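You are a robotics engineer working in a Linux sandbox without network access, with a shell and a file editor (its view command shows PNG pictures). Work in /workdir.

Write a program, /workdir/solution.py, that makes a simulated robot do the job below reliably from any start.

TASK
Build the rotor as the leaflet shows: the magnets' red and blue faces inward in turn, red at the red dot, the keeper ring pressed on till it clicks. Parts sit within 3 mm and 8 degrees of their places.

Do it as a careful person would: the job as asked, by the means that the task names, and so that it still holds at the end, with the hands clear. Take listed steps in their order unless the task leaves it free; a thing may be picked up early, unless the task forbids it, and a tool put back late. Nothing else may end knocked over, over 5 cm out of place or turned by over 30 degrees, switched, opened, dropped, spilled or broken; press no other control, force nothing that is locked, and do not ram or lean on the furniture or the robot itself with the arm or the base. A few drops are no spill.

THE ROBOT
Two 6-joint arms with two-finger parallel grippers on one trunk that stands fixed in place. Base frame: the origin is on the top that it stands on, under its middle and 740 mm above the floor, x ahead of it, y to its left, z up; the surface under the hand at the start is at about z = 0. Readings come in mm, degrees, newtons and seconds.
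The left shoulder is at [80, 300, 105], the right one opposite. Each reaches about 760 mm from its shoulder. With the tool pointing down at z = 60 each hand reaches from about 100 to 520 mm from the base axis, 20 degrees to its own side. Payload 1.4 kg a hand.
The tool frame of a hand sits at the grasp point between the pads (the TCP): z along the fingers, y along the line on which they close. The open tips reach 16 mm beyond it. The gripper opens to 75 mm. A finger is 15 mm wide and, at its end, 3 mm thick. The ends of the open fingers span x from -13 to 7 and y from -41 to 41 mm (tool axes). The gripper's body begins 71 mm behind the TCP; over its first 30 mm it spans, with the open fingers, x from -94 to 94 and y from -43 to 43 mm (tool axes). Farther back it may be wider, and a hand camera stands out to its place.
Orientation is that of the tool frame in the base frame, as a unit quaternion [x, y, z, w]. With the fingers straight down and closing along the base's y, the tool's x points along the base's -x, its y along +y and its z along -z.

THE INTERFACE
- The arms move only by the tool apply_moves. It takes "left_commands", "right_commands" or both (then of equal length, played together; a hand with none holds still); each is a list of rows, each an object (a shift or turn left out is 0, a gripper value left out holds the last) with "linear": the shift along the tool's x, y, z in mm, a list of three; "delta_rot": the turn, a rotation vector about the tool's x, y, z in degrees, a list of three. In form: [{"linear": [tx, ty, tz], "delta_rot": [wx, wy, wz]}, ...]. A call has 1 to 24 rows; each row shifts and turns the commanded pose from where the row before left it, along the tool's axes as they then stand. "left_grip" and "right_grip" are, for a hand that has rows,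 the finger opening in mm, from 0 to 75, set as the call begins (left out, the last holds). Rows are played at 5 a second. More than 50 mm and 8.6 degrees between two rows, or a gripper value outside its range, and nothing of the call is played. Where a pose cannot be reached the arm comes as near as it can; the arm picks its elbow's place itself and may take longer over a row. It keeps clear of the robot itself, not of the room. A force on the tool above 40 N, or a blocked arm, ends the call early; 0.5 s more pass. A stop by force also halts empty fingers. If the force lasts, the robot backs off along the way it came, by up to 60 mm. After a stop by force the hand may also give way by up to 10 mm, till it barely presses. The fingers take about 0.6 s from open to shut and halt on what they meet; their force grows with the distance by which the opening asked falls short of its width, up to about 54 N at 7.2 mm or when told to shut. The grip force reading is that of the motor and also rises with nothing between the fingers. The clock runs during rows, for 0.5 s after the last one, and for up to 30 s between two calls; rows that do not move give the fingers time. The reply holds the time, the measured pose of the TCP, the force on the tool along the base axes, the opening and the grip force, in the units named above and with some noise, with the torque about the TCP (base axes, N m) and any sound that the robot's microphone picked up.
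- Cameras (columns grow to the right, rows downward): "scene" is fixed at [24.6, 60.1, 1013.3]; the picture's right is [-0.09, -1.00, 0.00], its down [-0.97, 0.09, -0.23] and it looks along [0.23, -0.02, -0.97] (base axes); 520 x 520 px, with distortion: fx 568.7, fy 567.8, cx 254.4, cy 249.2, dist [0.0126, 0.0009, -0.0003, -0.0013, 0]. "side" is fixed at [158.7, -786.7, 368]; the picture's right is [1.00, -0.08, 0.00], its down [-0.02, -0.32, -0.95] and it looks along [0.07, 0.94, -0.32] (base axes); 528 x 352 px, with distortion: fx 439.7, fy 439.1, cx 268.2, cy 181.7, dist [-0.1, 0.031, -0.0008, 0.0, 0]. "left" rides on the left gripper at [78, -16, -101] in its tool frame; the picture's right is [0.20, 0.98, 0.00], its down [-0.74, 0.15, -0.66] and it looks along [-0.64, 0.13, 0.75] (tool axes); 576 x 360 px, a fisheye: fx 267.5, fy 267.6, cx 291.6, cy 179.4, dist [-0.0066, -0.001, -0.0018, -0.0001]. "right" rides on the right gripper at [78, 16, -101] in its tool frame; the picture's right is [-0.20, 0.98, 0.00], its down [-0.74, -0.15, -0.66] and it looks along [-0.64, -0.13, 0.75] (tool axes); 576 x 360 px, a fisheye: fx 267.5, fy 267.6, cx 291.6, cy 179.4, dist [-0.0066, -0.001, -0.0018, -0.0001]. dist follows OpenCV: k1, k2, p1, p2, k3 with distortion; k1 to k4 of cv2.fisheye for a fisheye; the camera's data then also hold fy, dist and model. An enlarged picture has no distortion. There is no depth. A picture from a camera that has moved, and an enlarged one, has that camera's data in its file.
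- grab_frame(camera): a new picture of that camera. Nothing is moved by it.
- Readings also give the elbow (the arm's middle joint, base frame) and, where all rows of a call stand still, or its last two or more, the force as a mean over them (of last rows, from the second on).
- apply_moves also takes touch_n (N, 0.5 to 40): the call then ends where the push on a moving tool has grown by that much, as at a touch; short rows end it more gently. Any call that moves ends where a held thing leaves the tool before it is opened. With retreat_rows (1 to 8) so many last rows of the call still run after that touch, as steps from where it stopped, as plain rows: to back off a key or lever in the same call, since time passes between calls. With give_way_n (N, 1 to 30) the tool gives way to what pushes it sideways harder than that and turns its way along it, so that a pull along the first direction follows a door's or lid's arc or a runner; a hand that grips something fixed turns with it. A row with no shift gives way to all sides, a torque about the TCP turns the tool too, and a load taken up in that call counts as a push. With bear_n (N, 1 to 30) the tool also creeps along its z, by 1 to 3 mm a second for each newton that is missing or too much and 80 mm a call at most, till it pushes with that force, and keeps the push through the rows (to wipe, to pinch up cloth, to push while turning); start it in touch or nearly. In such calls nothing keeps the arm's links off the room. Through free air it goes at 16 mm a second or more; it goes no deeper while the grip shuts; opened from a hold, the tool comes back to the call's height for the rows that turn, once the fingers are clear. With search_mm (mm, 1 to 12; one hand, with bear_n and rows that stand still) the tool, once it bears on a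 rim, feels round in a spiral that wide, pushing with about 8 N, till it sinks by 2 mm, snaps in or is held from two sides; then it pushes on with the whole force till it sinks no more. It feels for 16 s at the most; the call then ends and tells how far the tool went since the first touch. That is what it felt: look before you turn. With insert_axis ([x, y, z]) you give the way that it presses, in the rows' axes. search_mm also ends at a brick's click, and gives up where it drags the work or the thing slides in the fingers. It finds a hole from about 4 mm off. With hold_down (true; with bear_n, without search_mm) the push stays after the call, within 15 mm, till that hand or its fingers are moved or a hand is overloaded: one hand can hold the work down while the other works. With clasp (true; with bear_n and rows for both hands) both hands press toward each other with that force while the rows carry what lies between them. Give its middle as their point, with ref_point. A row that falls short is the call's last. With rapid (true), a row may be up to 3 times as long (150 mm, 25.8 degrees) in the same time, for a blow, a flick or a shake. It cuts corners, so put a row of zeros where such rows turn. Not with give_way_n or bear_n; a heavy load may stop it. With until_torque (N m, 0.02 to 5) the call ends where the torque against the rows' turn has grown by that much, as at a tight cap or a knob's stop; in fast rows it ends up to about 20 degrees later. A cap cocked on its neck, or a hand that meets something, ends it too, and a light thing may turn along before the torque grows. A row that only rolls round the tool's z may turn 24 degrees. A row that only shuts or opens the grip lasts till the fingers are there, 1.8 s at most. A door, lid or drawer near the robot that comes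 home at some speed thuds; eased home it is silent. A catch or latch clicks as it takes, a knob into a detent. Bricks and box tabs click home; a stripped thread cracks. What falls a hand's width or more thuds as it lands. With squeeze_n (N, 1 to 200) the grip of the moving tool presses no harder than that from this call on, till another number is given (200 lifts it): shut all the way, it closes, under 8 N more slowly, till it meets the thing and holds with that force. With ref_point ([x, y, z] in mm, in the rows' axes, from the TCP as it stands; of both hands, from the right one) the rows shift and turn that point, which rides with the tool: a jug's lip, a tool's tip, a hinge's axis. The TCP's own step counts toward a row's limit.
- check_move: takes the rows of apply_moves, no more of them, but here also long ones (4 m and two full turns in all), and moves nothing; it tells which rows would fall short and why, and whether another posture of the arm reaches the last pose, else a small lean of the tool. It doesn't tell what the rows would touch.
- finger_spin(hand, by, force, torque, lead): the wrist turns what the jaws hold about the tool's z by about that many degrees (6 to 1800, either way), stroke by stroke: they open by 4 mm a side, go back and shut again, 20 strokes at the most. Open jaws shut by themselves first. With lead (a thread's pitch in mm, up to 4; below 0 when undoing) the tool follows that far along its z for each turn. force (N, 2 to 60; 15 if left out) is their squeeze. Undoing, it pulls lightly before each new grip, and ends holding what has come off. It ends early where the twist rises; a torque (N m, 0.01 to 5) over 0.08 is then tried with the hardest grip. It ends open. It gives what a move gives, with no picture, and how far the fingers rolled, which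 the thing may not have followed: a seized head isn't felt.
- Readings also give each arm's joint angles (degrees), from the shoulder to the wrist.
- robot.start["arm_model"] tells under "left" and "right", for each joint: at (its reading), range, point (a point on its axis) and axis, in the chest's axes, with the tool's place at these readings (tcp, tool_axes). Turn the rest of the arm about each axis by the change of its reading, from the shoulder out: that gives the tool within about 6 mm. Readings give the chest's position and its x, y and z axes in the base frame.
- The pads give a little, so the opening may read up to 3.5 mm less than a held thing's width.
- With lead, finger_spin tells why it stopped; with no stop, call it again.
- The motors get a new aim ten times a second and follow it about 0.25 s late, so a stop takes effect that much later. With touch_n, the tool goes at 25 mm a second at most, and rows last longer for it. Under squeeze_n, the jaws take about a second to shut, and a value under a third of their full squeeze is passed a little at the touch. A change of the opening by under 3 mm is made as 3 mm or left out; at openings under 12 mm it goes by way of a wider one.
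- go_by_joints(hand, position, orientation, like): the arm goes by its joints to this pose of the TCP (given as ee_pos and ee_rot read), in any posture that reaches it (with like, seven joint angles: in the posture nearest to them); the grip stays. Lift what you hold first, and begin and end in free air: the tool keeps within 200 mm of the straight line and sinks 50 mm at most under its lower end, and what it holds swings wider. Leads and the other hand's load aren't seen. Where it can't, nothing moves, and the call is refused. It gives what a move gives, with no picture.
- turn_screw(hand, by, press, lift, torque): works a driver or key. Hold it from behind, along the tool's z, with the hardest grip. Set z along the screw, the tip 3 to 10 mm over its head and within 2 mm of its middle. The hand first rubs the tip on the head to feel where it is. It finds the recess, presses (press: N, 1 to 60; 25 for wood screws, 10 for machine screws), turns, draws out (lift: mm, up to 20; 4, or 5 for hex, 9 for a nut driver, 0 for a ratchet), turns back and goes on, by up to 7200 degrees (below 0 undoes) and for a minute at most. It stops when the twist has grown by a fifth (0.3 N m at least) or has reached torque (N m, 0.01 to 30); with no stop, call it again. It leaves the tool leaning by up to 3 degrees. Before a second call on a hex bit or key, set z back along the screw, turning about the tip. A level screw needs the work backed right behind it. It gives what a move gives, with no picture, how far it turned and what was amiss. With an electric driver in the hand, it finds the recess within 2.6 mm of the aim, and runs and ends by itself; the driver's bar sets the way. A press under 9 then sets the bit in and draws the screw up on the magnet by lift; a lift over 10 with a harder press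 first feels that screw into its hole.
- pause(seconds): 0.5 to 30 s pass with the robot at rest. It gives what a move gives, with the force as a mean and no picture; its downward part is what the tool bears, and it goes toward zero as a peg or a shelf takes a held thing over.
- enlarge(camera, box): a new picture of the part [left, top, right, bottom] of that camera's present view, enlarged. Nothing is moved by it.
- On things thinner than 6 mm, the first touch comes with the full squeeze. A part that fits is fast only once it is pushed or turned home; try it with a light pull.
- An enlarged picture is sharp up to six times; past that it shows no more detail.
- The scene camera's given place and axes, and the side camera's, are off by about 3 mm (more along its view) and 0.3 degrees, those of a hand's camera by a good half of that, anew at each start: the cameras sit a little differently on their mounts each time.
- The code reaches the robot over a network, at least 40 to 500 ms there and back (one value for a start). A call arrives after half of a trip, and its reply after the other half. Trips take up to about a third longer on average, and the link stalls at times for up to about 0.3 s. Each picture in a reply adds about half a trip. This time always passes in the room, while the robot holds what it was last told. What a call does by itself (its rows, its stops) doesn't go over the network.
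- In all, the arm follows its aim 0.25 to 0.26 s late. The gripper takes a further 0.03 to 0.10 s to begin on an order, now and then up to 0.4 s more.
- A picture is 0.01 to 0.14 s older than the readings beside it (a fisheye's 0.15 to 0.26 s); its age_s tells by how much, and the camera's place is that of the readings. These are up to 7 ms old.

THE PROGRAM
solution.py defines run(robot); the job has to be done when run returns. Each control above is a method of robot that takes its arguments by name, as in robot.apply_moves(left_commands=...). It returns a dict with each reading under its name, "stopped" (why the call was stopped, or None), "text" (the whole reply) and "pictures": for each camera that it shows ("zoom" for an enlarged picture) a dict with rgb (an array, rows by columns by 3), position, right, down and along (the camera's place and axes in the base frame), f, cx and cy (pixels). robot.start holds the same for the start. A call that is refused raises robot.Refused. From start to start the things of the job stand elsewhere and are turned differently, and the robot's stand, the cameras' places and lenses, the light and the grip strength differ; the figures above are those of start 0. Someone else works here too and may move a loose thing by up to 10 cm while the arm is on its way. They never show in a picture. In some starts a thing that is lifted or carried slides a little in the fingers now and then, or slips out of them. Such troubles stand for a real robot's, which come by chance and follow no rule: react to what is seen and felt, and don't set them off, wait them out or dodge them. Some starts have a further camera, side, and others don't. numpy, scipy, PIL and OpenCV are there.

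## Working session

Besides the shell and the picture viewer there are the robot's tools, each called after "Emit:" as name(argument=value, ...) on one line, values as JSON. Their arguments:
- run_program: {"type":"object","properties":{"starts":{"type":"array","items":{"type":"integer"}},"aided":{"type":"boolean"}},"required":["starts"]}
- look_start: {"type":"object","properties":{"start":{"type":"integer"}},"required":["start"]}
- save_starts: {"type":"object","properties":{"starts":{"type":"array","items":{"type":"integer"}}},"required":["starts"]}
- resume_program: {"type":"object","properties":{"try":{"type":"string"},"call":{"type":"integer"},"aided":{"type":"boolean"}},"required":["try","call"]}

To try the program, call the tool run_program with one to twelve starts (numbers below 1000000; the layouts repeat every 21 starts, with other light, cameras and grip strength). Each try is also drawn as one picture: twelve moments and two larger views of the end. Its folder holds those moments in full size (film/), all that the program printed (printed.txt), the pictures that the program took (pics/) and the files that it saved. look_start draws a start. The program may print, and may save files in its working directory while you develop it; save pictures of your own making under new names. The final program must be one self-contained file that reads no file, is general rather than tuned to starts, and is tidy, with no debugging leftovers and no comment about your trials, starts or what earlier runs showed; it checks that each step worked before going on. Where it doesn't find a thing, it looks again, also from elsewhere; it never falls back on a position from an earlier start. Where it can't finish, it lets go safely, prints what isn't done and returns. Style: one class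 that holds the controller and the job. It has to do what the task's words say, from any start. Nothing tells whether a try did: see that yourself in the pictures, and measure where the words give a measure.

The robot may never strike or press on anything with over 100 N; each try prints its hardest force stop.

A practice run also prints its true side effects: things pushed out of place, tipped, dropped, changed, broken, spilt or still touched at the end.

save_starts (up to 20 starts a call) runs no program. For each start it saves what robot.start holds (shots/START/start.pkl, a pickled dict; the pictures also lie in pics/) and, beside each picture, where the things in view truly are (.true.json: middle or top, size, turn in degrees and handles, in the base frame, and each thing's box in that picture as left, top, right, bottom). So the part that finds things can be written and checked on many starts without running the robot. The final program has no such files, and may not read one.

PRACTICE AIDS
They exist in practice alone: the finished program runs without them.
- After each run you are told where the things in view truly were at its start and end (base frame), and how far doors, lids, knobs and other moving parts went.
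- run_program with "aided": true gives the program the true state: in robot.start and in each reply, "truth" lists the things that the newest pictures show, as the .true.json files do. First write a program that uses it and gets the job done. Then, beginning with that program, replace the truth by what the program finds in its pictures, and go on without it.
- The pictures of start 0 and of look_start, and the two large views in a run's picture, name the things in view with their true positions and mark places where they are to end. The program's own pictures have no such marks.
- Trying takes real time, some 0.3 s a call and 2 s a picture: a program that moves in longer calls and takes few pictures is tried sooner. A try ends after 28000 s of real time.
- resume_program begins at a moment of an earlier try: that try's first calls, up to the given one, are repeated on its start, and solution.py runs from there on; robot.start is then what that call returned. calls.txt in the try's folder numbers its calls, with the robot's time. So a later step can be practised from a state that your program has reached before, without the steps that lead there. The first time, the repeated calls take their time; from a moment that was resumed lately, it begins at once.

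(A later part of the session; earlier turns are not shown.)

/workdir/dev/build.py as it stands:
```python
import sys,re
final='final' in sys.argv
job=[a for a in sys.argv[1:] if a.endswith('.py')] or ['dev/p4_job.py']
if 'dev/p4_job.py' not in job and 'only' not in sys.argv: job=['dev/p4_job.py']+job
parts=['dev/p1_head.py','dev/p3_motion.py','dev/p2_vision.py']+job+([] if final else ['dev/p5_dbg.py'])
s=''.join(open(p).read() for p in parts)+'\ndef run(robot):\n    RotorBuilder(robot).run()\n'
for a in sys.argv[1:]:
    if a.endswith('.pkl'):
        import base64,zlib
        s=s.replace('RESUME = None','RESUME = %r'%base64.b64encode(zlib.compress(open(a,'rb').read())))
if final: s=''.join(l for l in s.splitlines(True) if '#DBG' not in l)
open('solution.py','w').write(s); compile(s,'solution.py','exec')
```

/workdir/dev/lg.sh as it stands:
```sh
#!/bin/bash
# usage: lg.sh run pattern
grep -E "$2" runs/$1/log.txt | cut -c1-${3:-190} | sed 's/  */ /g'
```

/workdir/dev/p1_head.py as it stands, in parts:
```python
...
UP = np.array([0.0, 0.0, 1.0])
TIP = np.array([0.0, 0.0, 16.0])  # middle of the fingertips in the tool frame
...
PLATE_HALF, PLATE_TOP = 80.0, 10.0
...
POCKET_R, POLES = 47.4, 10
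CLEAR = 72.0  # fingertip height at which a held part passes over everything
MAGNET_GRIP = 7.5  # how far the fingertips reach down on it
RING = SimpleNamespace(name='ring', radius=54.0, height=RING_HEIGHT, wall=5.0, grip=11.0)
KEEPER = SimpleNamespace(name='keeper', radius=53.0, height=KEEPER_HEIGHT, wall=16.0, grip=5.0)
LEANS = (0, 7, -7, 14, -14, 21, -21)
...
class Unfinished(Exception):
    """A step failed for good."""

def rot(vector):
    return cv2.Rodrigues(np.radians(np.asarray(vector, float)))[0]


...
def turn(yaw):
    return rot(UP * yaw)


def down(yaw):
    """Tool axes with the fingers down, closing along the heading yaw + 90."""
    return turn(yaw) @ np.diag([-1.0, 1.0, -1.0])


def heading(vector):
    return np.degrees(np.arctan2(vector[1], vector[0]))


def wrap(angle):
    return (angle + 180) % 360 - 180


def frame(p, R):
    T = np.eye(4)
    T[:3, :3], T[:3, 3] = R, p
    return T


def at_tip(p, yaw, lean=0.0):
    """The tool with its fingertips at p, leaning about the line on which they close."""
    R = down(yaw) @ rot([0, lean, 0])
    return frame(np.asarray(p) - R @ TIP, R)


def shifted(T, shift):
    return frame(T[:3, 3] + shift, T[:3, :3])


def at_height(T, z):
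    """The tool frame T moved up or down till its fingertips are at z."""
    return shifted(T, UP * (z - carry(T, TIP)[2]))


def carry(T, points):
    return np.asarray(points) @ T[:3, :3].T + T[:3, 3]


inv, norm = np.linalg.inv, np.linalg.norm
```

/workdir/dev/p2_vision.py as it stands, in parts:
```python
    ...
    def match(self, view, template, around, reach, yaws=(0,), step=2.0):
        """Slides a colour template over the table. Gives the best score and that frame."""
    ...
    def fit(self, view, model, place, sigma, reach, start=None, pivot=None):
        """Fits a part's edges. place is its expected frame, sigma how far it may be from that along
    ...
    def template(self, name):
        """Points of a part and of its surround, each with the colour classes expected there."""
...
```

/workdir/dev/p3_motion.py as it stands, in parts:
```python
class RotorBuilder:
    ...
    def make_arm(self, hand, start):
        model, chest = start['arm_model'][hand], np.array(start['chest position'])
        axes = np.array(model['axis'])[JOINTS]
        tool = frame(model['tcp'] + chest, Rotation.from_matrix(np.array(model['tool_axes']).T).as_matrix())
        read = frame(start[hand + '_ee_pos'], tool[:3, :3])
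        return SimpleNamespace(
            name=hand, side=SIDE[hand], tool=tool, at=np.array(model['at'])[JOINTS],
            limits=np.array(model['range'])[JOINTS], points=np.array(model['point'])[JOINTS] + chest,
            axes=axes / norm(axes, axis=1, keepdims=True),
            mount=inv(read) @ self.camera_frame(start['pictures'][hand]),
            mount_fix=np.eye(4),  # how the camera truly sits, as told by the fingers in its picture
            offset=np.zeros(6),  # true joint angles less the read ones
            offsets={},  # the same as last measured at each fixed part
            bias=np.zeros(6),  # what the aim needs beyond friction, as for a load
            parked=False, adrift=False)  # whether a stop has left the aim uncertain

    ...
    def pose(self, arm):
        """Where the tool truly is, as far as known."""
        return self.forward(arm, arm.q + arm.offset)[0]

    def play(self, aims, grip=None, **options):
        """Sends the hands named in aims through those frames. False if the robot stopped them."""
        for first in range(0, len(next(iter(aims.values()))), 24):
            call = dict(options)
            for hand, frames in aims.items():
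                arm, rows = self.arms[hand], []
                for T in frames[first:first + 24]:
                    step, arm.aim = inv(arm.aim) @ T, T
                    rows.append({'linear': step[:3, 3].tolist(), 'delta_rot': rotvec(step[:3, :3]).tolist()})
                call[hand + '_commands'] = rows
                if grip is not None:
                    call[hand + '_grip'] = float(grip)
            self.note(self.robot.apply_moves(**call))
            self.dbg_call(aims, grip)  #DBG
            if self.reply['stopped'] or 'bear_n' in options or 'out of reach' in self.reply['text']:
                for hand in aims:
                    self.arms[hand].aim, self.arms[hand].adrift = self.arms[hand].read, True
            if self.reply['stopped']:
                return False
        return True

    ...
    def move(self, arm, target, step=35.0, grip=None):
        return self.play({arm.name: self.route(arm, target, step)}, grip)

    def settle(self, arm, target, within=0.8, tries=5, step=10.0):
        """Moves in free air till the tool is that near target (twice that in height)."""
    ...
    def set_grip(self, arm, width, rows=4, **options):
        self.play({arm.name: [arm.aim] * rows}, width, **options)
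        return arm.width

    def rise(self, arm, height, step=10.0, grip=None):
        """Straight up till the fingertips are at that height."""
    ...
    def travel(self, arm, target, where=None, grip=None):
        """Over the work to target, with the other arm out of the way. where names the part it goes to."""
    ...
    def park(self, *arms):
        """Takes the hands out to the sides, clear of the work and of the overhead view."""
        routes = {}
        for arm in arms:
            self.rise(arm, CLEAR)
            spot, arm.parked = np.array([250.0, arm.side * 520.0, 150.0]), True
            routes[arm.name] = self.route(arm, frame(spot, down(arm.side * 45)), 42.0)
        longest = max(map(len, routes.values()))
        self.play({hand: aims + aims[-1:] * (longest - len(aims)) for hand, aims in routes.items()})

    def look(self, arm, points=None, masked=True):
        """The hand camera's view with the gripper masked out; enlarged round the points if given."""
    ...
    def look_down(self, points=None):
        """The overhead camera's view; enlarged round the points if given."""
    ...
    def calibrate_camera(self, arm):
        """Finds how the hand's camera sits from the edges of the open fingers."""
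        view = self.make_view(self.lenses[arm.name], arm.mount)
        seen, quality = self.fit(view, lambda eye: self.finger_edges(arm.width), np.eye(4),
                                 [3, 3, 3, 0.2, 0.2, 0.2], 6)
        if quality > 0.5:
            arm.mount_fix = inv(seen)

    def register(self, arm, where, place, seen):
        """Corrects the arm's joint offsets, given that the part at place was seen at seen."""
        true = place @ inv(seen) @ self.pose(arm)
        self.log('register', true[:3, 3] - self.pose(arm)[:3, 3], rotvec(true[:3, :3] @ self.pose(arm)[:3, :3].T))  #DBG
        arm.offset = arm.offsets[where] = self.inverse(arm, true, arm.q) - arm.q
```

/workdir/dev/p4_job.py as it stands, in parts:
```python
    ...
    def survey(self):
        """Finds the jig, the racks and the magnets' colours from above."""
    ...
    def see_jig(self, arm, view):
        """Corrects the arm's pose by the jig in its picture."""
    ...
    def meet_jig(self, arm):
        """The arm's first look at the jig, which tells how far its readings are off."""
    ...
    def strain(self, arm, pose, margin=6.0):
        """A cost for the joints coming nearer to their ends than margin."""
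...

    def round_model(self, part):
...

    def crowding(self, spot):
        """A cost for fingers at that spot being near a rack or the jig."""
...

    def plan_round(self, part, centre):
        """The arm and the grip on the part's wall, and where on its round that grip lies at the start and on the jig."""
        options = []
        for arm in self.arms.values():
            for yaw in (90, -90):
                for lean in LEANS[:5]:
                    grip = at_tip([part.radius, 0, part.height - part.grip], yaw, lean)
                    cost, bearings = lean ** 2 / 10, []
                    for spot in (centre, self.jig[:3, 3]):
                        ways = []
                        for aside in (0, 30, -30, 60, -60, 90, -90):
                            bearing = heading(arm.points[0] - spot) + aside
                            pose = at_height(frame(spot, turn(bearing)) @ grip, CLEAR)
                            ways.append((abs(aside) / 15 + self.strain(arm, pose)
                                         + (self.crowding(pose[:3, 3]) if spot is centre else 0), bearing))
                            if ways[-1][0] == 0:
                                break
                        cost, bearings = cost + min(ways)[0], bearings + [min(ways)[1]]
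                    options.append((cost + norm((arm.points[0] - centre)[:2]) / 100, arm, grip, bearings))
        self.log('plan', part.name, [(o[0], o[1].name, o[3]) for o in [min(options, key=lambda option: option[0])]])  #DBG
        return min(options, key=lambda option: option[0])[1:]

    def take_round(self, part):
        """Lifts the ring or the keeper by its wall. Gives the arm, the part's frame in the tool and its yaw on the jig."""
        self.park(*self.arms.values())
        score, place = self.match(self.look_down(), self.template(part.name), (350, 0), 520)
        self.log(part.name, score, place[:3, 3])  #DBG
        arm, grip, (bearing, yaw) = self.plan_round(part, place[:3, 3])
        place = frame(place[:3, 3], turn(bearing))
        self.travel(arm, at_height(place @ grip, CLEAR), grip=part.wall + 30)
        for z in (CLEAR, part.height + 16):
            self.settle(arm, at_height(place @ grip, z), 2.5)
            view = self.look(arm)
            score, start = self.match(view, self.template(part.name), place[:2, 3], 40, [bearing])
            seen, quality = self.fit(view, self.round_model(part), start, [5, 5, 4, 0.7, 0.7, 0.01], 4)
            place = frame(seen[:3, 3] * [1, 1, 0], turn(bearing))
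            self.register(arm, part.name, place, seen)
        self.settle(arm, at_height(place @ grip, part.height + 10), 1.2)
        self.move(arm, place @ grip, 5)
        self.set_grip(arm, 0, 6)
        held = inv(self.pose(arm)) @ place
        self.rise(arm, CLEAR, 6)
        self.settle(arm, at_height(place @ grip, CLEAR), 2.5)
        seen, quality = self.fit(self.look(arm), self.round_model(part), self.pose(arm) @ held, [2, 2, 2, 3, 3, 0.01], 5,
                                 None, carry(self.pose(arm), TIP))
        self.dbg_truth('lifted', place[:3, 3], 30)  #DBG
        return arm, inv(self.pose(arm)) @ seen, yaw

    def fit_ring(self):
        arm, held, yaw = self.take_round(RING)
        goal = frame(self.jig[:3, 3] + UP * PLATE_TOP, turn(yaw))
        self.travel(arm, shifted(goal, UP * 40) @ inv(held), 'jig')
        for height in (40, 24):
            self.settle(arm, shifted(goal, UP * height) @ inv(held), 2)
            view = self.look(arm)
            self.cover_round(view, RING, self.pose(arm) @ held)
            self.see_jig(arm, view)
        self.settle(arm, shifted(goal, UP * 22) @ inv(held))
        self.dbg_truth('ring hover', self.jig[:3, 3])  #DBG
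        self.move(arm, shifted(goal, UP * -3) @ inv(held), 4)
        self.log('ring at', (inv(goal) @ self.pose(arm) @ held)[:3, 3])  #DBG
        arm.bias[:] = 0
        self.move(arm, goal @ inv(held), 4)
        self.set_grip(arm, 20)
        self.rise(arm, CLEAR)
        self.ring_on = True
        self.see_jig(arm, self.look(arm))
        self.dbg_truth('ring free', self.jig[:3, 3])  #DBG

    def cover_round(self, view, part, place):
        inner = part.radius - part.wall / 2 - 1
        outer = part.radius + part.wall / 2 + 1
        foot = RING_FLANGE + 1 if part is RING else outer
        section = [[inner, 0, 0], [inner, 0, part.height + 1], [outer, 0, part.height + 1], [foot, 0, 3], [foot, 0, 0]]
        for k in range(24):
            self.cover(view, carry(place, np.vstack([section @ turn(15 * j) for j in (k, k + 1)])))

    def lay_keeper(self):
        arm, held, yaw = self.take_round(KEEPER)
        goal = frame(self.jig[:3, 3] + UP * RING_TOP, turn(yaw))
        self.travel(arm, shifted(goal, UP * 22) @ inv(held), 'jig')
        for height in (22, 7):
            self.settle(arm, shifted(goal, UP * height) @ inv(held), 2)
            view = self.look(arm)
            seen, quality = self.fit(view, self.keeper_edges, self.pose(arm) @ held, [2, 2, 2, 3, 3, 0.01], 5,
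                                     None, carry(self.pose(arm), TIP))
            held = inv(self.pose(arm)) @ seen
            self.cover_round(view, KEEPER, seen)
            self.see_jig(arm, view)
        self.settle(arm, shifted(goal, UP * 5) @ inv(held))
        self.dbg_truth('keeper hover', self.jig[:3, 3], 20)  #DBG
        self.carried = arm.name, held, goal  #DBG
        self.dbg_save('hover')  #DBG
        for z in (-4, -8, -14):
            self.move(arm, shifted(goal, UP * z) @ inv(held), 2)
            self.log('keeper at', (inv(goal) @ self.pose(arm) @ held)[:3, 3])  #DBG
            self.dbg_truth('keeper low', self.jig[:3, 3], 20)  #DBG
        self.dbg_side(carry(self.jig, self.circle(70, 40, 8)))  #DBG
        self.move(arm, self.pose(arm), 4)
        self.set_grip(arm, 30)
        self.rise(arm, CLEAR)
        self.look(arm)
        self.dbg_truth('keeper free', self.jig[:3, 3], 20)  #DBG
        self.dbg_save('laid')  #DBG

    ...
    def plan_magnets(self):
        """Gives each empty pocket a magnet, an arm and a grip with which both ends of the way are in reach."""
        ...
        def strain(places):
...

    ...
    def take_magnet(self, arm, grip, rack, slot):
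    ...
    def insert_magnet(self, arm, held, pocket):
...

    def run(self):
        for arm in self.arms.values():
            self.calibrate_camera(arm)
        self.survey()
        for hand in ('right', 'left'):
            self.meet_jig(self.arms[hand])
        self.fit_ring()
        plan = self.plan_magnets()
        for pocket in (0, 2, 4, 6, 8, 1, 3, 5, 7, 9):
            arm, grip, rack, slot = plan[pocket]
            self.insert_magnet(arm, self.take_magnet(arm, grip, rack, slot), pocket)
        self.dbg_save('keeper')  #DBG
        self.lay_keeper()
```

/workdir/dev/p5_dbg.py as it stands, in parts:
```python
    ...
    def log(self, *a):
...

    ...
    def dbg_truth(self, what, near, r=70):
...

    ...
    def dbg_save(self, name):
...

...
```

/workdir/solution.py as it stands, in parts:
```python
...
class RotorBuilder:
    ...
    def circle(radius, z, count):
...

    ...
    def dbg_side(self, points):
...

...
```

Emit:
run_program(starts=[0,5], aided=true)

```text
start 0: the program ran to its end; ended at 235 s after 144 calls; force stops 0; side effects: none; picture: runs/013_start0/film.png
truly, at the start (base frame, mm): steel rotor ring middle [379.0, 299.0, 15.0], turned 144.0 degrees; rotor magnet middle [235.0, 335.0, 20.0], turned -90.0 degrees; rotor magnet middle [235.0, 295.0, 20.0], turned -90.0 degrees; rotor magnet middle [235.0, 255.0, 20.0], turned 90.0 degrees; rotor magnet middle [235.0, 215.0, 20.0], turned -90.0 degrees; rotor magnet middle [235.0, 175.0, 20.0], turned 90.0 degrees; rotor magnet middle [235.0, -115.0, 20.0], turned 90.0 degrees; rotor magnet middle [235.0, -155.0, 20.0], turned 90.0 degrees; rotor magnet middle [235.0, -195.0, 20.0], turned -90.0 degrees; rotor magnet middle [235.0, -235.0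, 20.0], turned 90.0 degrees; rotor magnet middle [235.0, -275.0, 20.0], turned -90.0 degrees; keeper ring middle [363.0, -204.0, 6.0], turned 174.0 degrees; leaflet middle [576.0, -59.0, 133.0], turned -98.0 degrees
truly, at the end (base frame, mm): steel rotor ring middle [326.0, 270.0, 15.0], turned 122.0 degrees; rotor magnet middle [235.0, 335.0, 20.0], turned -90.0 degrees; rotor magnet middle [235.0, 295.0, 20.0], turned -90.0 degrees; rotor magnet middle [235.0, 255.0, 20.0], turned 90.0 degrees; rotor magnet middle [235.0, 215.0, 20.0], turned -90.0 degrees; rotor magnet middle [235.0, 175.0, 20.0], turned 90.0 degrees; rotor magnet middle [235.0, -115.0, 20.0], turned 90.0 degrees; rotor magnet middle [235.0, -155.0, 20.0], turned 90.0 degrees; rotor magnet middle [235.0, -195.0, 20.0], turned -90.0 degrees; rotor magnet middle [235.0, -235.0, 20.0], turned 90.0 degrees; rotor magnet middle [235.0, -275.0, 20.0], turned -90.0 degrees; keeper ring middle [363.0, -217.0, 6.0], turned 163.0 degrees; leaflet middle [576.0, -59.0, 133.0], turned -98.0 degrees

start 5: the program ran to its end; ended at 211 s after 156 calls; force stops 0; side effects: none; picture: runs/013_start5/film.png
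truly, at the start (base frame, mm): steel rotor ring middle [391.0, 259.0, 15.0], turned -54.0 degrees; rotor magnet middle [235.0, 335.0, 20.0], turned -90.0 degrees; rotor magnet middle [235.0, 295.0, 20.0], turned -90.0 degrees; rotor magnet middle [235.0, 255.0, 20.0], turned 90.0 degrees; rotor magnet middle [235.0, 215.0, 20.0], turned -90.0 degrees; rotor magnet middle [235.0, 175.0, 20.0], turned 90.0 degrees; rotor magnet middle [235.0, -115.0, 20.0], turned 90.0 degrees; rotor magnet middle [235.0, -155.0, 20.0], turned 90.0 degrees; rotor magnet middle [235.0, -195.0, 20.0], turned -90.0 degrees; rotor magnet middle [235.0, -235.0, 20.0], turned 90.0 degrees; rotor magnet middle [235.0, -275.0, 20.0], turned -90.0 degrees; keeper ring middle [345.0, -175.0, 6.0], turned -110.0 degrees; leaflet middle [617.0, -69.0, 133.0], turned -94.0 degrees
truly, at the end (base frame, mm): steel rotor ring middle [323.0, 254.0, 15.0], turned -69.0 degrees; rotor magnet middle [235.0, 335.0, 20.0], turned -90.0 degrees; rotor magnet middle [235.0, 295.0, 20.0], turned -90.0 degrees; rotor magnet middle [235.0, 255.0, 20.0], turned 90.0 degrees; rotor magnet middle [235.0, 215.0, 20.0], turned -90.0 degrees; rotor magnet middle [235.0, 175.0, 20.0], turned 90.0 degrees; rotor magnet middle [235.0, -115.0, 20.0], turned 90.0 degrees; rotor magnet middle [235.0, -155.0, 20.0], turned 90.0 degrees; rotor magnet middle [235.0, -195.0, 20.0], turned -90.0 degrees; rotor magnet middle [235.0, -235.0, 20.0], turned 90.0 degrees; rotor magnet middle [235.0, -275.0, 20.0], turned -90.0 degrees; keeper ring middle [347.0, -187.0, 6.0], turned -120.0 degrees; leaflet middle [617.0, -69.0, 133.0], turned -94.0 degrees
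```

```bash
cd /workdir; for r in 013_start0 013_start5; do dev/lg.sh $r "EXP" | cut -d']' -f2- | sed 's/TRUTH EXP//' | tr '\n' '|' | sed 's/| EXP \(ring\|keeper\)/\n\1/g; s/EXP up//g; s/True//g'; echo; done
```

```text
 EXP ring depth 21.65 w 7.20 gf 53.70|  4.73 w 7.20 gf 54.20 [1.3, -0.9, -6.0] |  steel r [371.0, 290.0, 17.0] yaw 135.00 tilt 2 [-1.0, 35.0]|  16.30 w 7.20 gf 54.30 [-2.1, 0.8, -6.8] |  steel r [367.0, 290.0, 27.0] yaw 135.00 tilt 3 [7.0, 47.0]|  28.37 w 7.20 gf 53.60 [0.1, -0.3, -7.7] |  steel r [366.0, 290.0, 39.0] yaw 135.00 tilt 3 [19.0, 59.0]
ring depth 17.24 w 6.90 gf 53.60|  5.55 w 6.90 gf 53.60 [1.0, 0.8, -6.1] |  steel r [354.0, 286.0, 17.0] yaw 130.00 tilt 2 [-1.0, 36.0]|  17.26 w 6.90 gf 54.00 [0.3, 0.4, -6.4] |  steel r [350.0, 283.0, 28.0] yaw 130.00 tilt 3 [8.0, 48.0]|  27.92 w 6.90 gf 53.70 [0.4, 0.4, -6.5] |  steel r [350.0, 283.0, 39.0] yaw 130.00 tilt 4 [18.0, 59.0]
ring depth 13.36 w 6.30 gf 54.00|  5.40 w 6.30 gf 54.00 [-0.2, 0.1, -6.3] |  steel r [333.0, 279.0, 18.0] yaw 126.00 tilt 2 [-1.0, 36.0]|  17.05 w 6.30 gf 54.30 [-0.1, 0.5, -6.8] |  steel r [329.0, 279.0, 29.0] yaw 126.00 tilt 3 [9.0, 49.0]|  29.53 w 6.30 gf 54.00 [0.9, 1.2, -6.2] |  steel r [330.0, 278.0, 41.0] yaw 126.00 tilt 3 [21.0, 61.0]
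ring depth 11.29 w 6.30 gf 54.00|  5.14 w 6.30 gf 53.90 [0.7, 1.8, -6.5] |  steel r [328.0, 272.0, 17.0] yaw 122.00 tilt 2 [-1.0, 35.0]|  16.60 w 6.30 gf 54.50 [-0.1, -0.4, -6.3] |  steel r [329.0, 271.0, 29.0] yaw 122.00 tilt 2 [11.0, 47.0]|  29.04 w 6.30 gf 54.70 [0.3, -0.1, -6.0] |  steel r [327.0, 271.0, 41.0] yaw 122.00 tilt 3 [22.0, 59.0]
keeper depth 9.19 w 15.60 gf 54.00|  12.91 w 15.60 gf 54.40 [-0.9, -0.9, -1.9] |  keeper [363.0, -208.0, 22.0] yaw 169.00 tilt 3 [12.0, 31.0]|  25.27 w 15.60 gf 54.40 [-1.2, -0.1, -2.4] |  keeper [363.0, -208.0, 34.0] yaw 169.00 tilt 3 [24.0, 44.0]|  37.52 w 15.60 gf 54.40 [0.1, -0.4, -2.5] |  keeper [364.0, -208.0, 46.0] yaw 169.00 tilt 3 [36.0, 56.0]
keeper depth 7.74 w 15.30 gf 54.30|  12.65 w 15.30 gf 53.40 [-0.2, 0.6, -2.1] |  keeper [363.0, -213.0, 19.0] yaw 165.00 tilt 0 [13.0, 26.0]|  25.33 w 15.30 gf 53.50 [-0.2, -0.3, -2.1] |  keeper [364.0, -213.0, 32.0] yaw 165.00 tilt 0 [25.0, 38.0]|  37.56 w 15.30 gf 53.90 [1.2, 0.5, -1.0] |  keeper [364.0, -214.0, 44.0] yaw 165.00 tilt 1 [37.0, 51.0]
keeper depth 4.53 w 15.00 gf 54.20|  13.57 w 15.00 gf 54.40 [-0.4, 0.0, -2.0] |  keeper [364.0, -217.0, 21.0] yaw 163.00 tilt 1 [13.0, 28.0]|  25.84 w 15.00 gf 54.00 [0.5, 0.0, -2.5] |  keeper [364.0, -217.0, 33.0] yaw 163.00 tilt 1 [25.0, 41.0]|  37.55 w 15.00 gf 53.50 [-0.6, -0.1, -1.3] |  keeper [364.0, -218.0, 45.0] yaw 163.00 tilt 2 [37.0, 53.0]|
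 EXP ring depth 23.03 w 7.60 gf 59.40|  4.11 w 7.60 gf 60.00 [0.6, -1.1, -6.4] |  steel r [381.0, 250.0, 17.0] yaw -65.00 tilt 2 [-1.0, 35.0]|  15.91 w 7.60 gf 60.20 [0.3, -0.3, -6.4] |  steel r [379.0, 250.0, 28.0] yaw -65.00 tilt 2 [10.0, 47.0]|  26.44 w 7.60 gf 59.60 [-0.1, 0.3, -7.2] |  steel r [379.0, 250.0, 39.0] yaw -65.00 tilt 3 [20.0, 58.0]
ring depth 16.92 w 7.00 gf 60.20|  4.67 w 7.00 gf 59.60 [-0.5, 0.3, -5.3] |  steel r [361.0, 244.0, 17.0] yaw -70.00 tilt 2 [0.0, 35.0]|  16.65 w 7.00 gf 59.80 [2.2, -1.0, -6.1] |  steel r [360.0, 245.0, 29.0] yaw -70.00 tilt 3 [10.0, 48.0]|  28.27 w 7.00 gf 60.30 [-0.1, 0.6, -6.0] |  steel r [360.0, 245.0, 41.0] yaw -70.00 tilt 3 [22.0, 60.0]
ring depth 13.37 w 6.50 gf 60.20|  4.68 w 6.50 gf 59.80 [0.8, -0.5, -5.3] |  steel r [340.0, 243.0, 18.0] yaw -73.00 tilt 2 [0.0, 36.0]|  17.13 w 6.50 gf 60.20 [-0.7, 0.4, -6.3] |  steel r [338.0, 244.0, 30.0] yaw -73.00 tilt 3 [11.0, 48.0]|  28.94 w 6.50 gf 60.70 [-0.1, 0.9, -6.5] |  steel r [338.0, 243.0, 41.0] yaw -73.00 tilt 3 [22.0, 61.0]
ring depth 11.72 w 6.20 gf 59.70|  4.59 w 6.20 gf 59.50 [0.8, 0.6, -6.0] |  steel r [330.0, 251.0, 17.0] yaw -69.00 tilt 2 [-1.0, 35.0]|  15.33 w 6.20 gf 60.30 [-1.3, -1.7, -7.4] |  steel r [329.0, 251.0, 28.0] yaw -69.00 tilt 2 [10.0, 47.0]|  29.14 w 6.20 gf 59.80 [0.5, 0.8, -6.2] |  steel r [329.0, 253.0, 42.0] yaw -69.00 tilt 3 [23.0, 60.0]
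keeper depth 10.07 w 15.40 gf 60.00|  13.01 w 15.40 gf 60.00 [1.0, 0.3, -1.6] |  keeper [349.0, -180.0, 19.0] yaw -114.00 tilt 1 [12.0, 27.0]|  24.19 w 15.40 gf 60.20 [0.8, -0.7, -2.0] |  keeper [350.0, -179.0, 30.0] yaw -114.00 tilt 1 [22.0, 38.0]|  36.27 w 15.40 gf 59.70 [-0.4, 0.3, -1.4] |  keeper [349.0, -179.0, 42.0] yaw -114.00 tilt 1 [34.0, 50.0]
keeper depth 7.84 w 15.40 gf 59.80|  12.90 w 15.40 gf 60.20 [-0.1, 0.6, -2.8] |  keeper [349.0, -183.0, 20.0] yaw -117.00 tilt 2 [11.0, 29.0]|  24.88 w 15.40 gf 60.00 [0.2, 0.1, -1.4] |  keeper [348.0, -183.0, 32.0] yaw -117.00 tilt 2 [23.0, 40.0]|  37.75 w 15.40 gf 60.40 [0.3, -0.7, -2.7] |  keeper [349.0, -183.0, 45.0] yaw -117.00 tilt 2 [36.0, 53.0]
keeper depth 6.06 w 15.10 gf 60.00|  13.29 w 15.10 gf 59.70 [-0.7, -0.9, -2.3] |  keeper [347.0, -186.0, 20.0] yaw -119.00 tilt 1 [13.0, 27.0]|  25.27 w 15.10 gf 60.00 [0.8, -1.0, -2.0] |  keeper [347.0, -187.0, 31.0] yaw -120.00 tilt 1 [24.0, 39.0]|  33.98 w 15.10 gf 59.50 [-1.9, -0.9, -1.5] |  keeper [346.0, -187.0, 40.0] yaw -120.00 tilt 0 [34.0, 46.0]|
```

```bash
cd /workdir; python3 - <<'E'
p='dev/p1_head.py'; s=open(p).read()
s=s.replace("wall=5.0, grip=11.0)","wall=5.0, grip=16.0)").replace("wall=16.0, grip=5.0)","wall=16.0, grip=9.0)")
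s=s.replace('''def rot(vector):''','''class Missed(Exception):
    """A step failed and may be tried again."""


def rot(vector):''',1)
open(p,'w').write(s)
p='dev/p4_job.py'; s=open(p).read()
a=s.index("    def plan_round("); b=s.index("    def cover_round(")
s=s[:a]+'''    def plan_round(self, part, centre):
        """The arm, its grip on the part's wall, and the part's yaws at centre and on the jig that suit that grip."""
        options = []
        for arm in self.arms.values():
            for yaw in (90, -90):
                for lean in LEANS[:5]:
                    # A finger widens toward its back, so the middle of its hold lies behind its tip.
                    ahead = down(yaw)[:, 0] * 0.43 * part.grip
                    grip = at_tip(ahead + [part.radius, 0, part.height - part.grip], yaw, lean)
                    facing = heading(arm.points[0] - centre)
                    take = min((self.strain(arm, at_height(frame(centre, turn(facing + aside)) @ grip, CLEAR))
                                + self.crowding(centre + turn(facing + aside)[:, 0] * part.radius)
                                + abs(aside) / 15, facing + aside) for aside in range(-90, 91, 30))
                    # On the jig the inner finger has to come down at a pocket, between the ribs.
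                    facing = heading(arm.points[0] - self.jig[:3, 3])
                    yaws = heading(self.jig[:, 0]) + 36 * np.arange(POLES) - heading(carry(grip, TIP)) * (part is RING)
                    put = min((self.strain(arm, at_height(frame(self.jig[:3, 3], turn(yaw)) @ grip, CLEAR + 10))
                               + abs(wrap(yaw - facing)) / 15, yaw) for yaw in yaws if abs(wrap(yaw - facing)) < 100)
                    cost = take[0] + put[0] + lean ** 2 / 10 + norm((arm.points[0] - centre)[:2]) / 100
                    options.append((cost, arm, grip, take[1], put[1]))
        self.log('plan', part.name, *[x for o in [min(options, key=lambda option: option[0])] for x in (o[0], o[1].name, o[3], o[4])])  #DBG
        return min(options, key=lambda option: option[0])[1:]

    def find_round(self, part):
        """Where the ring or the keeper lies, as seen from above."""
        self.park(*self.arms.values())
        score, place = self.match(self.look_down(), self.template(part.name), (350, 0), 520)
        self.log('find', part.name, score, place[:3, 3])  #DBG
        if score < 0.55:
            raise Missed(f'the {part.name} is not seen')
        return place[:3, 3]

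    def see_round(self, arm, part, place):
        """The frame of the part that lies near place; corrects the arm's height and tilt by it."""
        view, yaw = self.look(arm), heading(place[:, 0])
        score, start = self.match(view, self.template(part.name), place[:2, 3], 40, [yaw])
        seen, quality = self.fit(view, self.round_model(part), start, [5, 5, 4, 0.7, 0.7, 0.01], 4)
        self.log('see', part.name, score, quality, seen[:3, 3] - place[:3, 3])  #DBG
        if score < 0.5 or quality < 0.4:
            raise Missed(f'the {part.name} is no longer where it was')
        place = frame(seen[:3, 3] * [1, 1, 0], turn(yaw))
        self.register(arm, part.name, place, seen)
        return place

    def see_held_round(self, arm, part, held, view):
        """The part's frame in the tool, measured anew if the picture allows."""
        seen, quality = self.fit(view, self.round_model(part), self.pose(arm) @ held, [2, 2, 2, 3, 3, 0.01], 6,
                                 None, carry(self.pose(arm), TIP))
        return inv(self.pose(arm)) @ seen if quality > 0.5 else held

    def take_round(self, part):
        """Lifts the ring or the keeper by its wall. Gives the arm, the part's frame in the tool and its yaw on the jig."""
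        centre = self.find_round(part)
        arm, grip, bearing, yaw = self.plan_round(part, centre)
        place = frame(centre, turn(bearing))
        self.travel(arm, at_height(place @ grip, CLEAR), grip=part.wall + 28)
        place = self.see_round(arm, part, place)
        self.settle(arm, at_height(place @ grip, part.height + 12), 2)
        place = self.see_round(arm, part, place)
        self.settle(arm, at_height(place @ grip, part.height + 10), 1.5)
        self.move(arm, shifted(place @ grip, UP), 5)
        self.set_grip(arm, 0, 6)
        if abs(arm.width - part.wall - 0.5) > 3.5:
            raise Missed(f'the fingers did not close on the wall of the {part.name}')
        held = inv(self.pose(arm)) @ place
        self.rise(arm, CLEAR, 6)
        self.settle(arm, at_height(place @ grip, CLEAR), 3)
        return arm, self.see_held_round(arm, part, held, self.look(arm)), yaw

    def fit_ring(self):
        arm, held, yaw = self.take_round(RING)
        goal = frame(self.jig[:3, 3] + UP * PLATE_TOP, turn(yaw))
        self.travel(arm, shifted(goal, UP * 42) @ inv(held), 'jig')
        for height in (42, 24):
            self.settle(arm, shifted(goal, UP * height) @ inv(held), 2)
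            view = self.look(arm)
            self.cover_round(view, RING, self.pose(arm) @ held)
            self.see_jig(arm, view)
        self.settle(arm, shifted(goal, UP * 22) @ inv(held))
        self.dbg_truth('ring hover', self.jig[:3, 3])  #DBG
        self.move(arm, shifted(goal, UP * -3) @ inv(held), 4)
        self.log('ring at', (inv(goal) @ self.pose(arm) @ held)[:3, 3])  #DBG
        arm.bias[:] = 0
        self.move(arm, goal @ inv(held), 4)
        self.set_grip(arm, 13)
        self.rise(arm, CLEAR)
        self.ring_on = True
        self.see_jig(arm, self.look(arm))
        self.dbg_truth('ring free', self.jig[:3, 3])  #DBG

'''+s[b:]
s=s.replace('''            seen, quality = self.fit(view, self.keeper_edges, self.pose(arm) @ held, [2, 2, 2, 3, 3, 0.01], 5,
                                     None, carry(self.pose(arm), TIP))
            held = inv(self.pose(arm)) @ seen
            self.cover_round(view, KEEPER, seen)
''','''            held = self.see_held_round(arm, KEEPER, held, view)
            self.cover_round(view, KEEPER, self.pose(arm) @ held)
''')
a=s.index("    def run(self):")
s=s[:a]+'''    def persist(self, step, *arguments, tries=5):
        """Does a step, and after a miss lets go and does it again."""
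        for _ in range(tries):
            try:
                return step(*arguments)
            except Missed as miss:
                reason = str(miss)
                self.log('MISSED', reason)  #DBG
                self.let_go()
        raise Unfinished(reason)

    def let_go(self):
        for arm in self.arms.values():
            if not arm.parked:
                arm.loaded = False
                arm.bias[:] = 0
                self.set_grip(arm, min(arm.width + 14, 75))
                self.rise(arm, CLEAR)

    def run(self):
        for arm in self.arms.values():
            self.calibrate_camera(arm)
        self.survey()
        for hand in ('right', 'left'):
            self.meet_jig(self.arms[hand])
        self.persist(self.fit_ring)
        plan = self.plan_magnets()
        for pocket in (0, 2, 4, 6, 8, 1, 3, 5, 7, 9):
            arm, grip, rack, slot = plan[pocket]
            self.insert_magnet(arm, self.take_magnet(arm, grip, rack, slot), pocket)
        self.dbg_save('keeper')  #DBG
        self.persist(self.lay_keeper)
'''
s=s.replace("""        held = inv(self.pose(arm)) @ place
        self.rise(arm, CLEAR, 6)""","""        held, arm.loaded = inv(self.pose(arm)) @ place, True
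        self.rise(arm, CLEAR, 6)""")
s=s.replace("""        arm.bias[:] = 0
        self.move(arm, goal @ inv(held), 4)
        self.set_grip(arm, 13)""","""        arm.bias[:] = 0
        self.move(arm, goal @ inv(held), 4)
        self.set_grip(arm, 13)""")
open(p,'w').write(s)
p='dev/p3_motion.py'; s=open(p).read()
s=s.replace("parked=False, adrift=False)","parked=False, loaded=False, adrift=False)")
s=s.replace("""            if self.reply['stopped']:
                return False""","""            if any(self.arms[hand].loaded and self.arms[hand].width < 1.5 for hand in aims):
                raise Missed('a part slipped out of the fingers')
            if self.reply['stopped']:
                return False""")
s=s.replace("""        self.play({arm.name: [arm.aim] * rows}, width, **options)""","""        arm.loaded = False
        self.play({arm.name: [arm.aim] * rows}, width, **options)""")
s=s.replace("""        routes = {}
        for arm in arms:
            self.rise""","""        routes = {}
        for arm in (arm for arm in arms if not arm.parked):
            self.rise""")
s=s.replace("""        longest = max(map(len, routes.values()))
        self.play({hand: aims + aims[-1:] * (longest - len(aims)) for hand, aims in routes.items()})""","""        if routes:
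            longest = max(map(len, routes.values()))
            self.play({hand: aims + aims[-1:] * (longest - len(aims)) for hand, aims in routes.items()})""")
open(p,'w').write(s)
E
python3 dev/build.py
```

```text
(no output)
```

Emit:
run_program(starts=[0,12], aided=true)

```text
start 0: the program ran to its end; ended at 602 s after 359 calls; force stops 0; side effects: none; picture: runs/014_start0/film.png
truly, at the start (base frame, mm): steel rotor ring middle [379.0, 299.0, 15.0], turned 144.0 degrees; rotor magnet middle [235.0, 335.0, 20.0], turned -90.0 degrees; rotor magnet middle [235.0, 295.0, 20.0], turned -90.0 degrees; rotor magnet middle [235.0, 255.0, 20.0], turned 90.0 degrees; rotor magnet middle [235.0, 215.0, 20.0], turned -90.0 degrees; rotor magnet middle [235.0, 175.0, 20.0], turned 90.0 degrees; rotor magnet middle [235.0, -115.0, 20.0], turned 90.0 degrees; rotor magnet middle [235.0, -155.0, 20.0], turned 90.0 degrees; rotor magnet middle [235.0, -195.0, 20.0], turned -90.0 degrees; rotor magnet middle [235.0, -235.0, 20.0], turned 90.0 degrees; rotor magnet middle [235.0, -275.0, 20.0], turned -90.0 degrees; keeper ring middle [363.0, -204.0, 6.0], turned 174.0 degrees; leaflet middle [576.0, -59.0, 133.0], turned -98.0 degrees
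truly, at the end (base frame, mm): steel rotor ring middle [320.0, 30.0, 25.0], turned 101.0 degrees; rotor magnet middle [334.0, -15.0, 25.0], turned -162.0 degrees; rotor magnet middle [306.0, 75.0, 25.0], turned -163.0 degrees; rotor magnet middle [334.0, 75.0, 25.0], turned -18.0 degrees; rotor magnet middle [358.0, 58.0, 25.0], turned 126.0 degrees; rotor magnet middle [367.0, 30.0, 25.0], turned -90.0 degrees; rotor magnet middle [358.0, 2.0, 25.0], turned 54.0 degrees; rotor magnet middle [282.0, 58.0, 25.0], turned 54.0 degrees; rotor magnet middle [305.0, -15.0, 25.0], turned -17.0 degrees; rotor magnet middle [281.0, 2.0, 25.0], turned 126.0 degrees; rotor magnet middle [273.0, 30.0, 25.0], turned -90.0 degrees; keeper ring middle [320.0, 30.0, 41.0], turned -167.0 degrees; leaflet middle [576.0, -59.0, 133.0], turned -98.0 degrees

start 12: the program ran to its end; ended at 582 s after 360 calls; force stops 0; side effects: none; picture: runs/014_start12/film.png
truly, at the start (base frame, mm): steel rotor ring middle [357.0, 422.0, 15.0], turned 172.0 degrees; rotor magnet middle [235.0, 435.0, 20.0], turned -90.0 degrees; rotor magnet middle [235.0, 395.0, 20.0], turned -90.0 degrees; rotor magnet middle [235.0, 355.0, 20.0], turned 90.0 degrees; rotor magnet middle [235.0, 315.0, 20.0], turned -90.0 degrees; rotor magnet middle [235.0, 275.0, 20.0], turned 90.0 degrees; rotor magnet middle [235.0, -15.0, 20.0], turned 90.0 degrees; rotor magnet middle [235.0, -55.0, 20.0], turned 90.0 degrees; rotor magnet middle [235.0, -95.0, 20.0], turned -90.0 degrees; rotor magnet middle [235.0, -135.0, 20.0], turned 90.0 degrees; rotor magnet middle [235.0, -175.0, 20.0], turned -90.0 degrees; keeper ring middle [356.0, -85.0, 6.0], turned -46.0 degrees;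 leaflet middle [618.0, 14.0, 133.0], turned -90.0 degrees
truly, at the end (base frame, mm): steel rotor ring middle [320.0, 130.0, 25.0], turned 120.0 degrees; rotor magnet middle [273.0, 130.0, 25.0], turned -90.0 degrees; rotor magnet middle [335.0, 175.0, 25.0], turned -18.0 degrees; rotor magnet middle [358.0, 157.0, 25.0], turned 125.0 degrees; rotor magnet middle [368.0, 130.0, 25.0], turned -89.0 degrees; rotor magnet middle [335.0, 85.0, 25.0], turned -162.0 degrees; rotor magnet middle [305.0, 174.0, 25.0], turned -162.0 degrees; rotor magnet middle [305.0, 85.0, 25.0], turned -19.0 degrees; rotor magnet middle [359.0, 102.0, 25.0], turned 54.0 degrees; rotor magnet middle [282.0, 102.0, 25.0], turned 126.0 degrees; keeper ring middle [321.0, 129.0, 41.0], turned -29.0 degrees; long axle middle [235.0, -865.0, 101.0], turned -90.0 degrees; leaflet middle [618.0, 14.0, 133.0], turned -90.0 degrees; planet carrier middle [-5.0, -830.0, 19.0], turned -90.0 degrees; rotor bell middle [235.0, -950.0, 34.0], turned -90.0 degrees
```

```bash
cd /workdir; for r in 014_start0 014_start12; do dev/lg.sh $r "MISSED|plan|find|see |ring |keeper|STATE|stopped|reach|proud|sound|click"; done
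```

```text
[ 26 p7] find ring 0.91 [386. 302. 0.]
[ 26 p7] plan ring 3.41 left -179.65 136.73
[ 33 p8] see ring 0.81 0.74 [-8.7 1.7 -2. ]
[ 36 p9] see ring 0.84 0.71 [ 0.1 1.2 -0. ]
[ 64 p13] TRUTH ring hover steel r [320.0, 30.0, 45.0] yaw 101.00 tilt 0 [30.0, 61.0]
[ 67 p13] ring at [-0.5 0.1 0.1]
[ 72 p15] TRUTH ring free steel r [320.0, 30.0, 25.0] yaw 101.00 tilt 0 [10.0, 40.0]
[ 72 p15] plan 0 left 0 rack 1 -80 0.00
[ 72 p15] plan 1 left 0 rack 1 -40 0.00
[ 72 p15] plan 2 left 0 rack 1 0 0.00
[ 72 p15] plan 3 left 0 rack 1 40 0.00
[ 72 p15] plan 4 right 7 rack -1 40 2.45
[ 72 p15] plan 5 right 0 rack -1 -80 0.00
[ 72 p15] plan 6 right 0 rack -1 -40 0.00
[ 72 p15] plan 7 right 0 rack -1 0 0.00
[ 72 p15] plan 8 left 0 rack 1 80 0.00
[ 72 p15] plan 9 left 7 rack -1 80 2.45
[ 119 p22] proud 0.80
[ 166 p30] proud 0.37
[ 209 p38] proud 0.60
[ 244 p46] proud 0.58
[ 302 p54] proud 1.55
[ 349 p62] proud 0.66
[ 393 p70] proud 1.00
[ 444 p78] proud 0.51
[ 491 p86] proud 0.93
[ 543 p94] proud 0.85
[ 543 p95] STATE keeper 325
[ 554 p96] find keeper 1.00 [ 368. -204. 0.]
[ 554 p96] plan keeper 4.25 right -162.68 215.99
[ 562 p97] see keeper 0.99 1.00 [ 1.6 2.5 -5.3]
[ 565 p98] see keeper 0.99 0.87 [1.1 0.9 0.1]
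[ 586 p102] TRUTH keeper hover steel r [320.0, 30.0, 25.0] yaw 101.00 tilt 0 [10.0, 40.0]
[ 586 p102] TRUTH keeper hover keeper [320.0, 30.0, 51.0] yaw -168.00 tilt 0 [44.0, 57.0]
[ 586 p102] STATE hover 347
[ 589 p102] keeper at [ 0.2 0.7 -4.1]
[ 589 p103] TRUTH keeper low steel r [320.0, 30.0, 25.0] yaw 101.00 tilt 0 [10.0, 40.0]
[ 589 p103] TRUTH keeper low keeper [320.0, 30.0, 42.0] yaw -167.00 tilt 0 [36.0, 49.0]
[ 592 p103] keeper at [-0.1 -0.4 -5.4]
[ 592 p104] TRUTH keeper low steel r [320.0, 30.0, 25.0] yaw 101.00 tilt 0 [10.0, 40.0]
[ 592 p104] TRUTH keeper low keeper [320.0, 30.0, 41.0] yaw -167.00 tilt 0 [35.0, 48.0]
[ 594 p104] keeper at [-0.2 -0.2 -5.6]
[ 594 p105] TRUTH keeper low steel r [320.0, 30.0, 25.0] yaw 101.00 tilt 0 [10.0, 40.0]
[ 594 p105] TRUTH keeper low keeper [320.0, 30.0, 41.0] yaw -167.00 tilt 1 [35.0, 48.0]
[ 601 p108] TRUTH keeper free steel r [320.0, 30.0, 25.0] yaw 101.00 tilt 0 [10.0, 40.0]
[ 601 p108] TRUTH keeper free keeper [320.0, 30.0, 41.0] yaw -167.00 tilt 0 [35.0, 47.0]
[ 601 p108] STATE laid 359
[ 26 p7] find ring 0.82 [358. 430. 0.]
[ 26 p7] plan ring 3.49 left -156.44 151.58
[ 32 p8] see ring 0.82 0.76 [-4. -4.8 0.3]
[ 35 p9] see ring 0.85 0.75 [-0.1 -0.3 -0.2]
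[ 66 p13] TRUTH ring hover steel r [320.0, 129.0, 46.0] yaw 120.00 tilt 1 [29.0, 62.0]
[ 69 p13] ring at [ 0.2 -0.4 1. ]
[ 74 p15] TRUTH ring free steel r [320.0, 130.0, 25.0] yaw 120.00 tilt 0 [10.0, 40.0]
[ 74 p15] plan 0 left 0 rack 1 -80 0.00
[ 74 p15] plan 1 left 0 rack 1 -40 0.00
[ 74 p15] plan 2 left 0 rack 1 0 0.00
[ 74 p15] plan 3 left 0 rack -1 40 0.00
[ 74 p15] plan 4 left 0 rack 1 80 0.00
[ 74 p15] plan 5 left 0 rack 1 40 0.00
[ 74 p15] plan 6 right 7 rack -1 -80 2.45
[ 74 p15] plan 7 left 7 rack -1 0 2.45
[ 74 p15] plan 8 left 0 rack -1 80 0.00
[ 74 p15] plan 9 left 14 rack -1 -40 9.80
[ 115 p22] proud 0.54
[ 158 p30] proud 0.92
[ 202 p38] proud -0.44
[ 254 p46] proud -0.91
[ 300 p54] proud 0.80
[ 347 p62] proud 1.35
[ 386 p70] proud 0.37
[ 433 p78] proud 0.76
[ 474 p86] proud -0.16
[ 517 p94] proud 0.32
[ 517 p95] STATE keeper 320
[ 528 p96] find keeper 1.00 [358. -80. 0.]
[ 528 p96] plan keeper 5.07 left 128.09 144.32
[ 538 p97] see keeper 0.99 0.95 [ 4.3 -0.4 3.5]
[ 540 p98] see keeper 0.99 0.90 [1.5 0.6 0.5]
[ 567 p102] TRUTH keeper hover steel r [320.0, 130.0, 25.0] yaw 120.00 tilt 0 [10.0, 40.0]
[ 567 p102] TRUTH keeper hover keeper [320.0, 127.0, 52.0] yaw -30.00 tilt 0 [45.0, 58.0]
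[ 567 p102] STATE hover 348
[ 570 p102] keeper at [-0.4 0.1 -4.8]
[ 570 p103] TRUTH keeper low steel r [320.0, 130.0, 25.0] yaw 120.00 tilt 0 [10.0, 40.0]
[ 570 p103] TRUTH keeper low keeper [321.0, 129.0, 42.0] yaw -29.00 tilt 0 [35.0, 48.0]
[ 572 p103] keeper at [-0.6 -0.6 -4.8]
[ 572 p104] TRUTH keeper low steel r [320.0, 130.0, 25.0] yaw 120.00 tilt 0 [10.0, 40.0]
[ 572 p104] TRUTH keeper low keeper [320.0, 129.0, 42.0] yaw -29.00 tilt 1 [35.0, 49.0]
[ 575 p104] keeper at [-0.6 0.3 -6.3]
[ 575 p105] TRUTH keeper low steel r [320.0, 130.0, 25.0] yaw 120.00 tilt 0 [10.0, 40.0]
[ 575 p105] TRUTH keeper low keeper [320.0, 129.0, 41.0] yaw -29.00 tilt 1 [34.0, 49.0]
[ 581 p108] TRUTH keeper free steel r [320.0, 130.0, 25.0] yaw 120.00 tilt 0 [10.0, 40.0]
[ 581 p108] TRUTH keeper free keeper [321.0, 129.0, 41.0] yaw -29.00 tilt 0 [35.0, 47.0]
[ 581 p108] STATE laid 360
```

```bash
cd /workdir; ls runs/014_start0/state* runs/014_start12/state*; tail -2 runs/014_start0/calls.txt; awk '/plan keeper/,/STATE hover/' runs/014_start12/log.txt | cut -c1-200 | sed 's/  */ /g' | tail -22
cat > dev/x3.py <<'E'

    def run(self):
        arm = self.arms['right']
        c = self.jig[:3, 3]
        for bearing, forces in ((216, (8, 16, 24, 30)), (36 * 9, (16, 30))):
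            spot = at_tip(c + turn(bearing)[:, 0] * 53 + UP * 47, bearing + 90 if bearing < 300 else bearing + 90)
            self.travel(arm, shifted(spot, UP * 20), 'jig', 0)
            self.see_jig(arm, self.look(arm))
            self.settle(arm, shifted(spot, UP * 6))
            self.move(arm, shifted(spot, UP * -1), 3)
            for f in forces:
                self.play({arm.name: [arm.aim] * 20}, bear_n=f)
                self.log('BEAR', f, self.reply['text'][-400:].replace('\n', ' | ') if f == 8 else '')
                self.dbg_truth('keeper low', self.jig[:3, 3], 20)
            self.dbg_side(carry(self.jig, self.circle(70, 40, 8)))
            self.rise(arm, CLEAR)
            self.dbg_truth('keeper free', self.jig[:3, 3], 20)
E
python3 dev/build.py dev/x3.py runs/014_start0/state_laid_359.pkl; ls -la solution.py
```

```text
runs/014_start0/state_hover_347.pkl
runs/014_start0/state_keeper_325.pkl
runs/014_start0/state_laid_359.pkl
runs/014_start12/state_hover_348.pkl
runs/014_start12/state_keeper_320.pkl
runs/014_start12/state_laid_360.pkl
358 601.2 s grab_frame
359 601.9 s grab_frame
[ 554 p99] mv l 2 tip [279.7 172.8 62.9] tilt [0.1 1. ] yaw -125.3 w 15.40 F [1.0, 0.9, -1.1] 
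[ 556 p99] mv l 2 tip [279.2 171.5 65.9] tilt [-0.8 0.7] yaw -125.6 w 15.40 F [-0.2, -0.2, -0.6] 
[ 557 p99] mv l 2 tip [280.9 171.8 64.1] tilt [0.2 0.8] yaw -125.6 w 15.40 F [-0.6, 1.0, -0.2] 
[ 558 p99] mv l 2 tip [281.3 169. 67.3] tilt [-0.9 0.3] yaw -125.2 w 15.40 F [0.6, -0.3, -1.6] 
[ 558 p99] settle 4 [-0.2 -0.8 1.1] bias [ 0. -0.2 -0.5 0.1 -0. 0.2]
[ 558 p100] fit [ 0.2 0. -0. 0.8 0.3 -0. ] q 0.91 n 180
[ 558 p100] fit [ 1.1 -1.2 -2.3 0.2 -0.2 -0. ] q 1.00 n 124
[ 558 p100] register [-1.1 1.2 2.3] [-0.2 0.2 0. ]
[ 560 p100] mv l 3 tip [282. 168.7 50.5] tilt [0.5 0.6] yaw -125.2 w 15.40 F [0.4, 0.2, -0.1] 
[ 560 p100] settle 1 [ 0.5 -1.2 -0.8] bias [ 0. -0.4 -0.3 0.1 0. 0. ]
[ 560 p101] fit [-0.4 0. -0. -0.1 0. 0. ] q 0.86 n 181
[ 560 p101] fit [ 0.3 -0.4 -0.1 0.2 -0.1 -0.1] q 1.00 n 144
[ 560 p101] register [-0.3 0.4 0.1] [-0.2 0.1 0.1]
[ 562 p101] mv l 2 tip [283.4 169.8 52.4] tilt [ 0.1 -0.2] yaw -125.7 w 15.40 F [2.0, -1.4, -0.9] 
[ 564 p101] mv l 2 tip [280.2 169.6 48.3] tilt [0.5 0.8] yaw -125.1 w 15.40 F [0.5, 0.1, -0.1] 
[ 565 p101] mv l 2 tip [282.2 170.2 50.2] tilt [0.2 0.3] yaw -125.5 w 15.40 F [0.4, -0.2, -0.2] 
[ 566 p101] mv l 2 tip [280.7 169.4 48.9] tilt [0.6 0.6] yaw -125.5 w 15.40 F [-0.8, 1.2, -0.1] 
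[ 567 p101] mv l 2 tip [282.9 169.3 49.8] tilt [-0.1 -0. ] yaw -125.7 w 15.40 F [1.3, -2.1, 0.3] 
[ 567 p101] settle 5 [ 1.5 -0.7 0.6] bias [ 0.1 -0.3 -0.1 0.1 0.1 0.3]
[ 567 p102] TRUTH keeper hover steel r [320.0, 130.0, 25.0] yaw 120.00 tilt 0 [10.0, 40.0]
[ 567 p102] TRUTH keeper hover keeper [320.0, 127.0, 52.0] yaw -30.00 tilt 0 [45.0, 58.0]
[ 567 p102] STATE hover 348
-rw-r--r-- 1 agent agent 63485 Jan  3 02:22 solution.py
```

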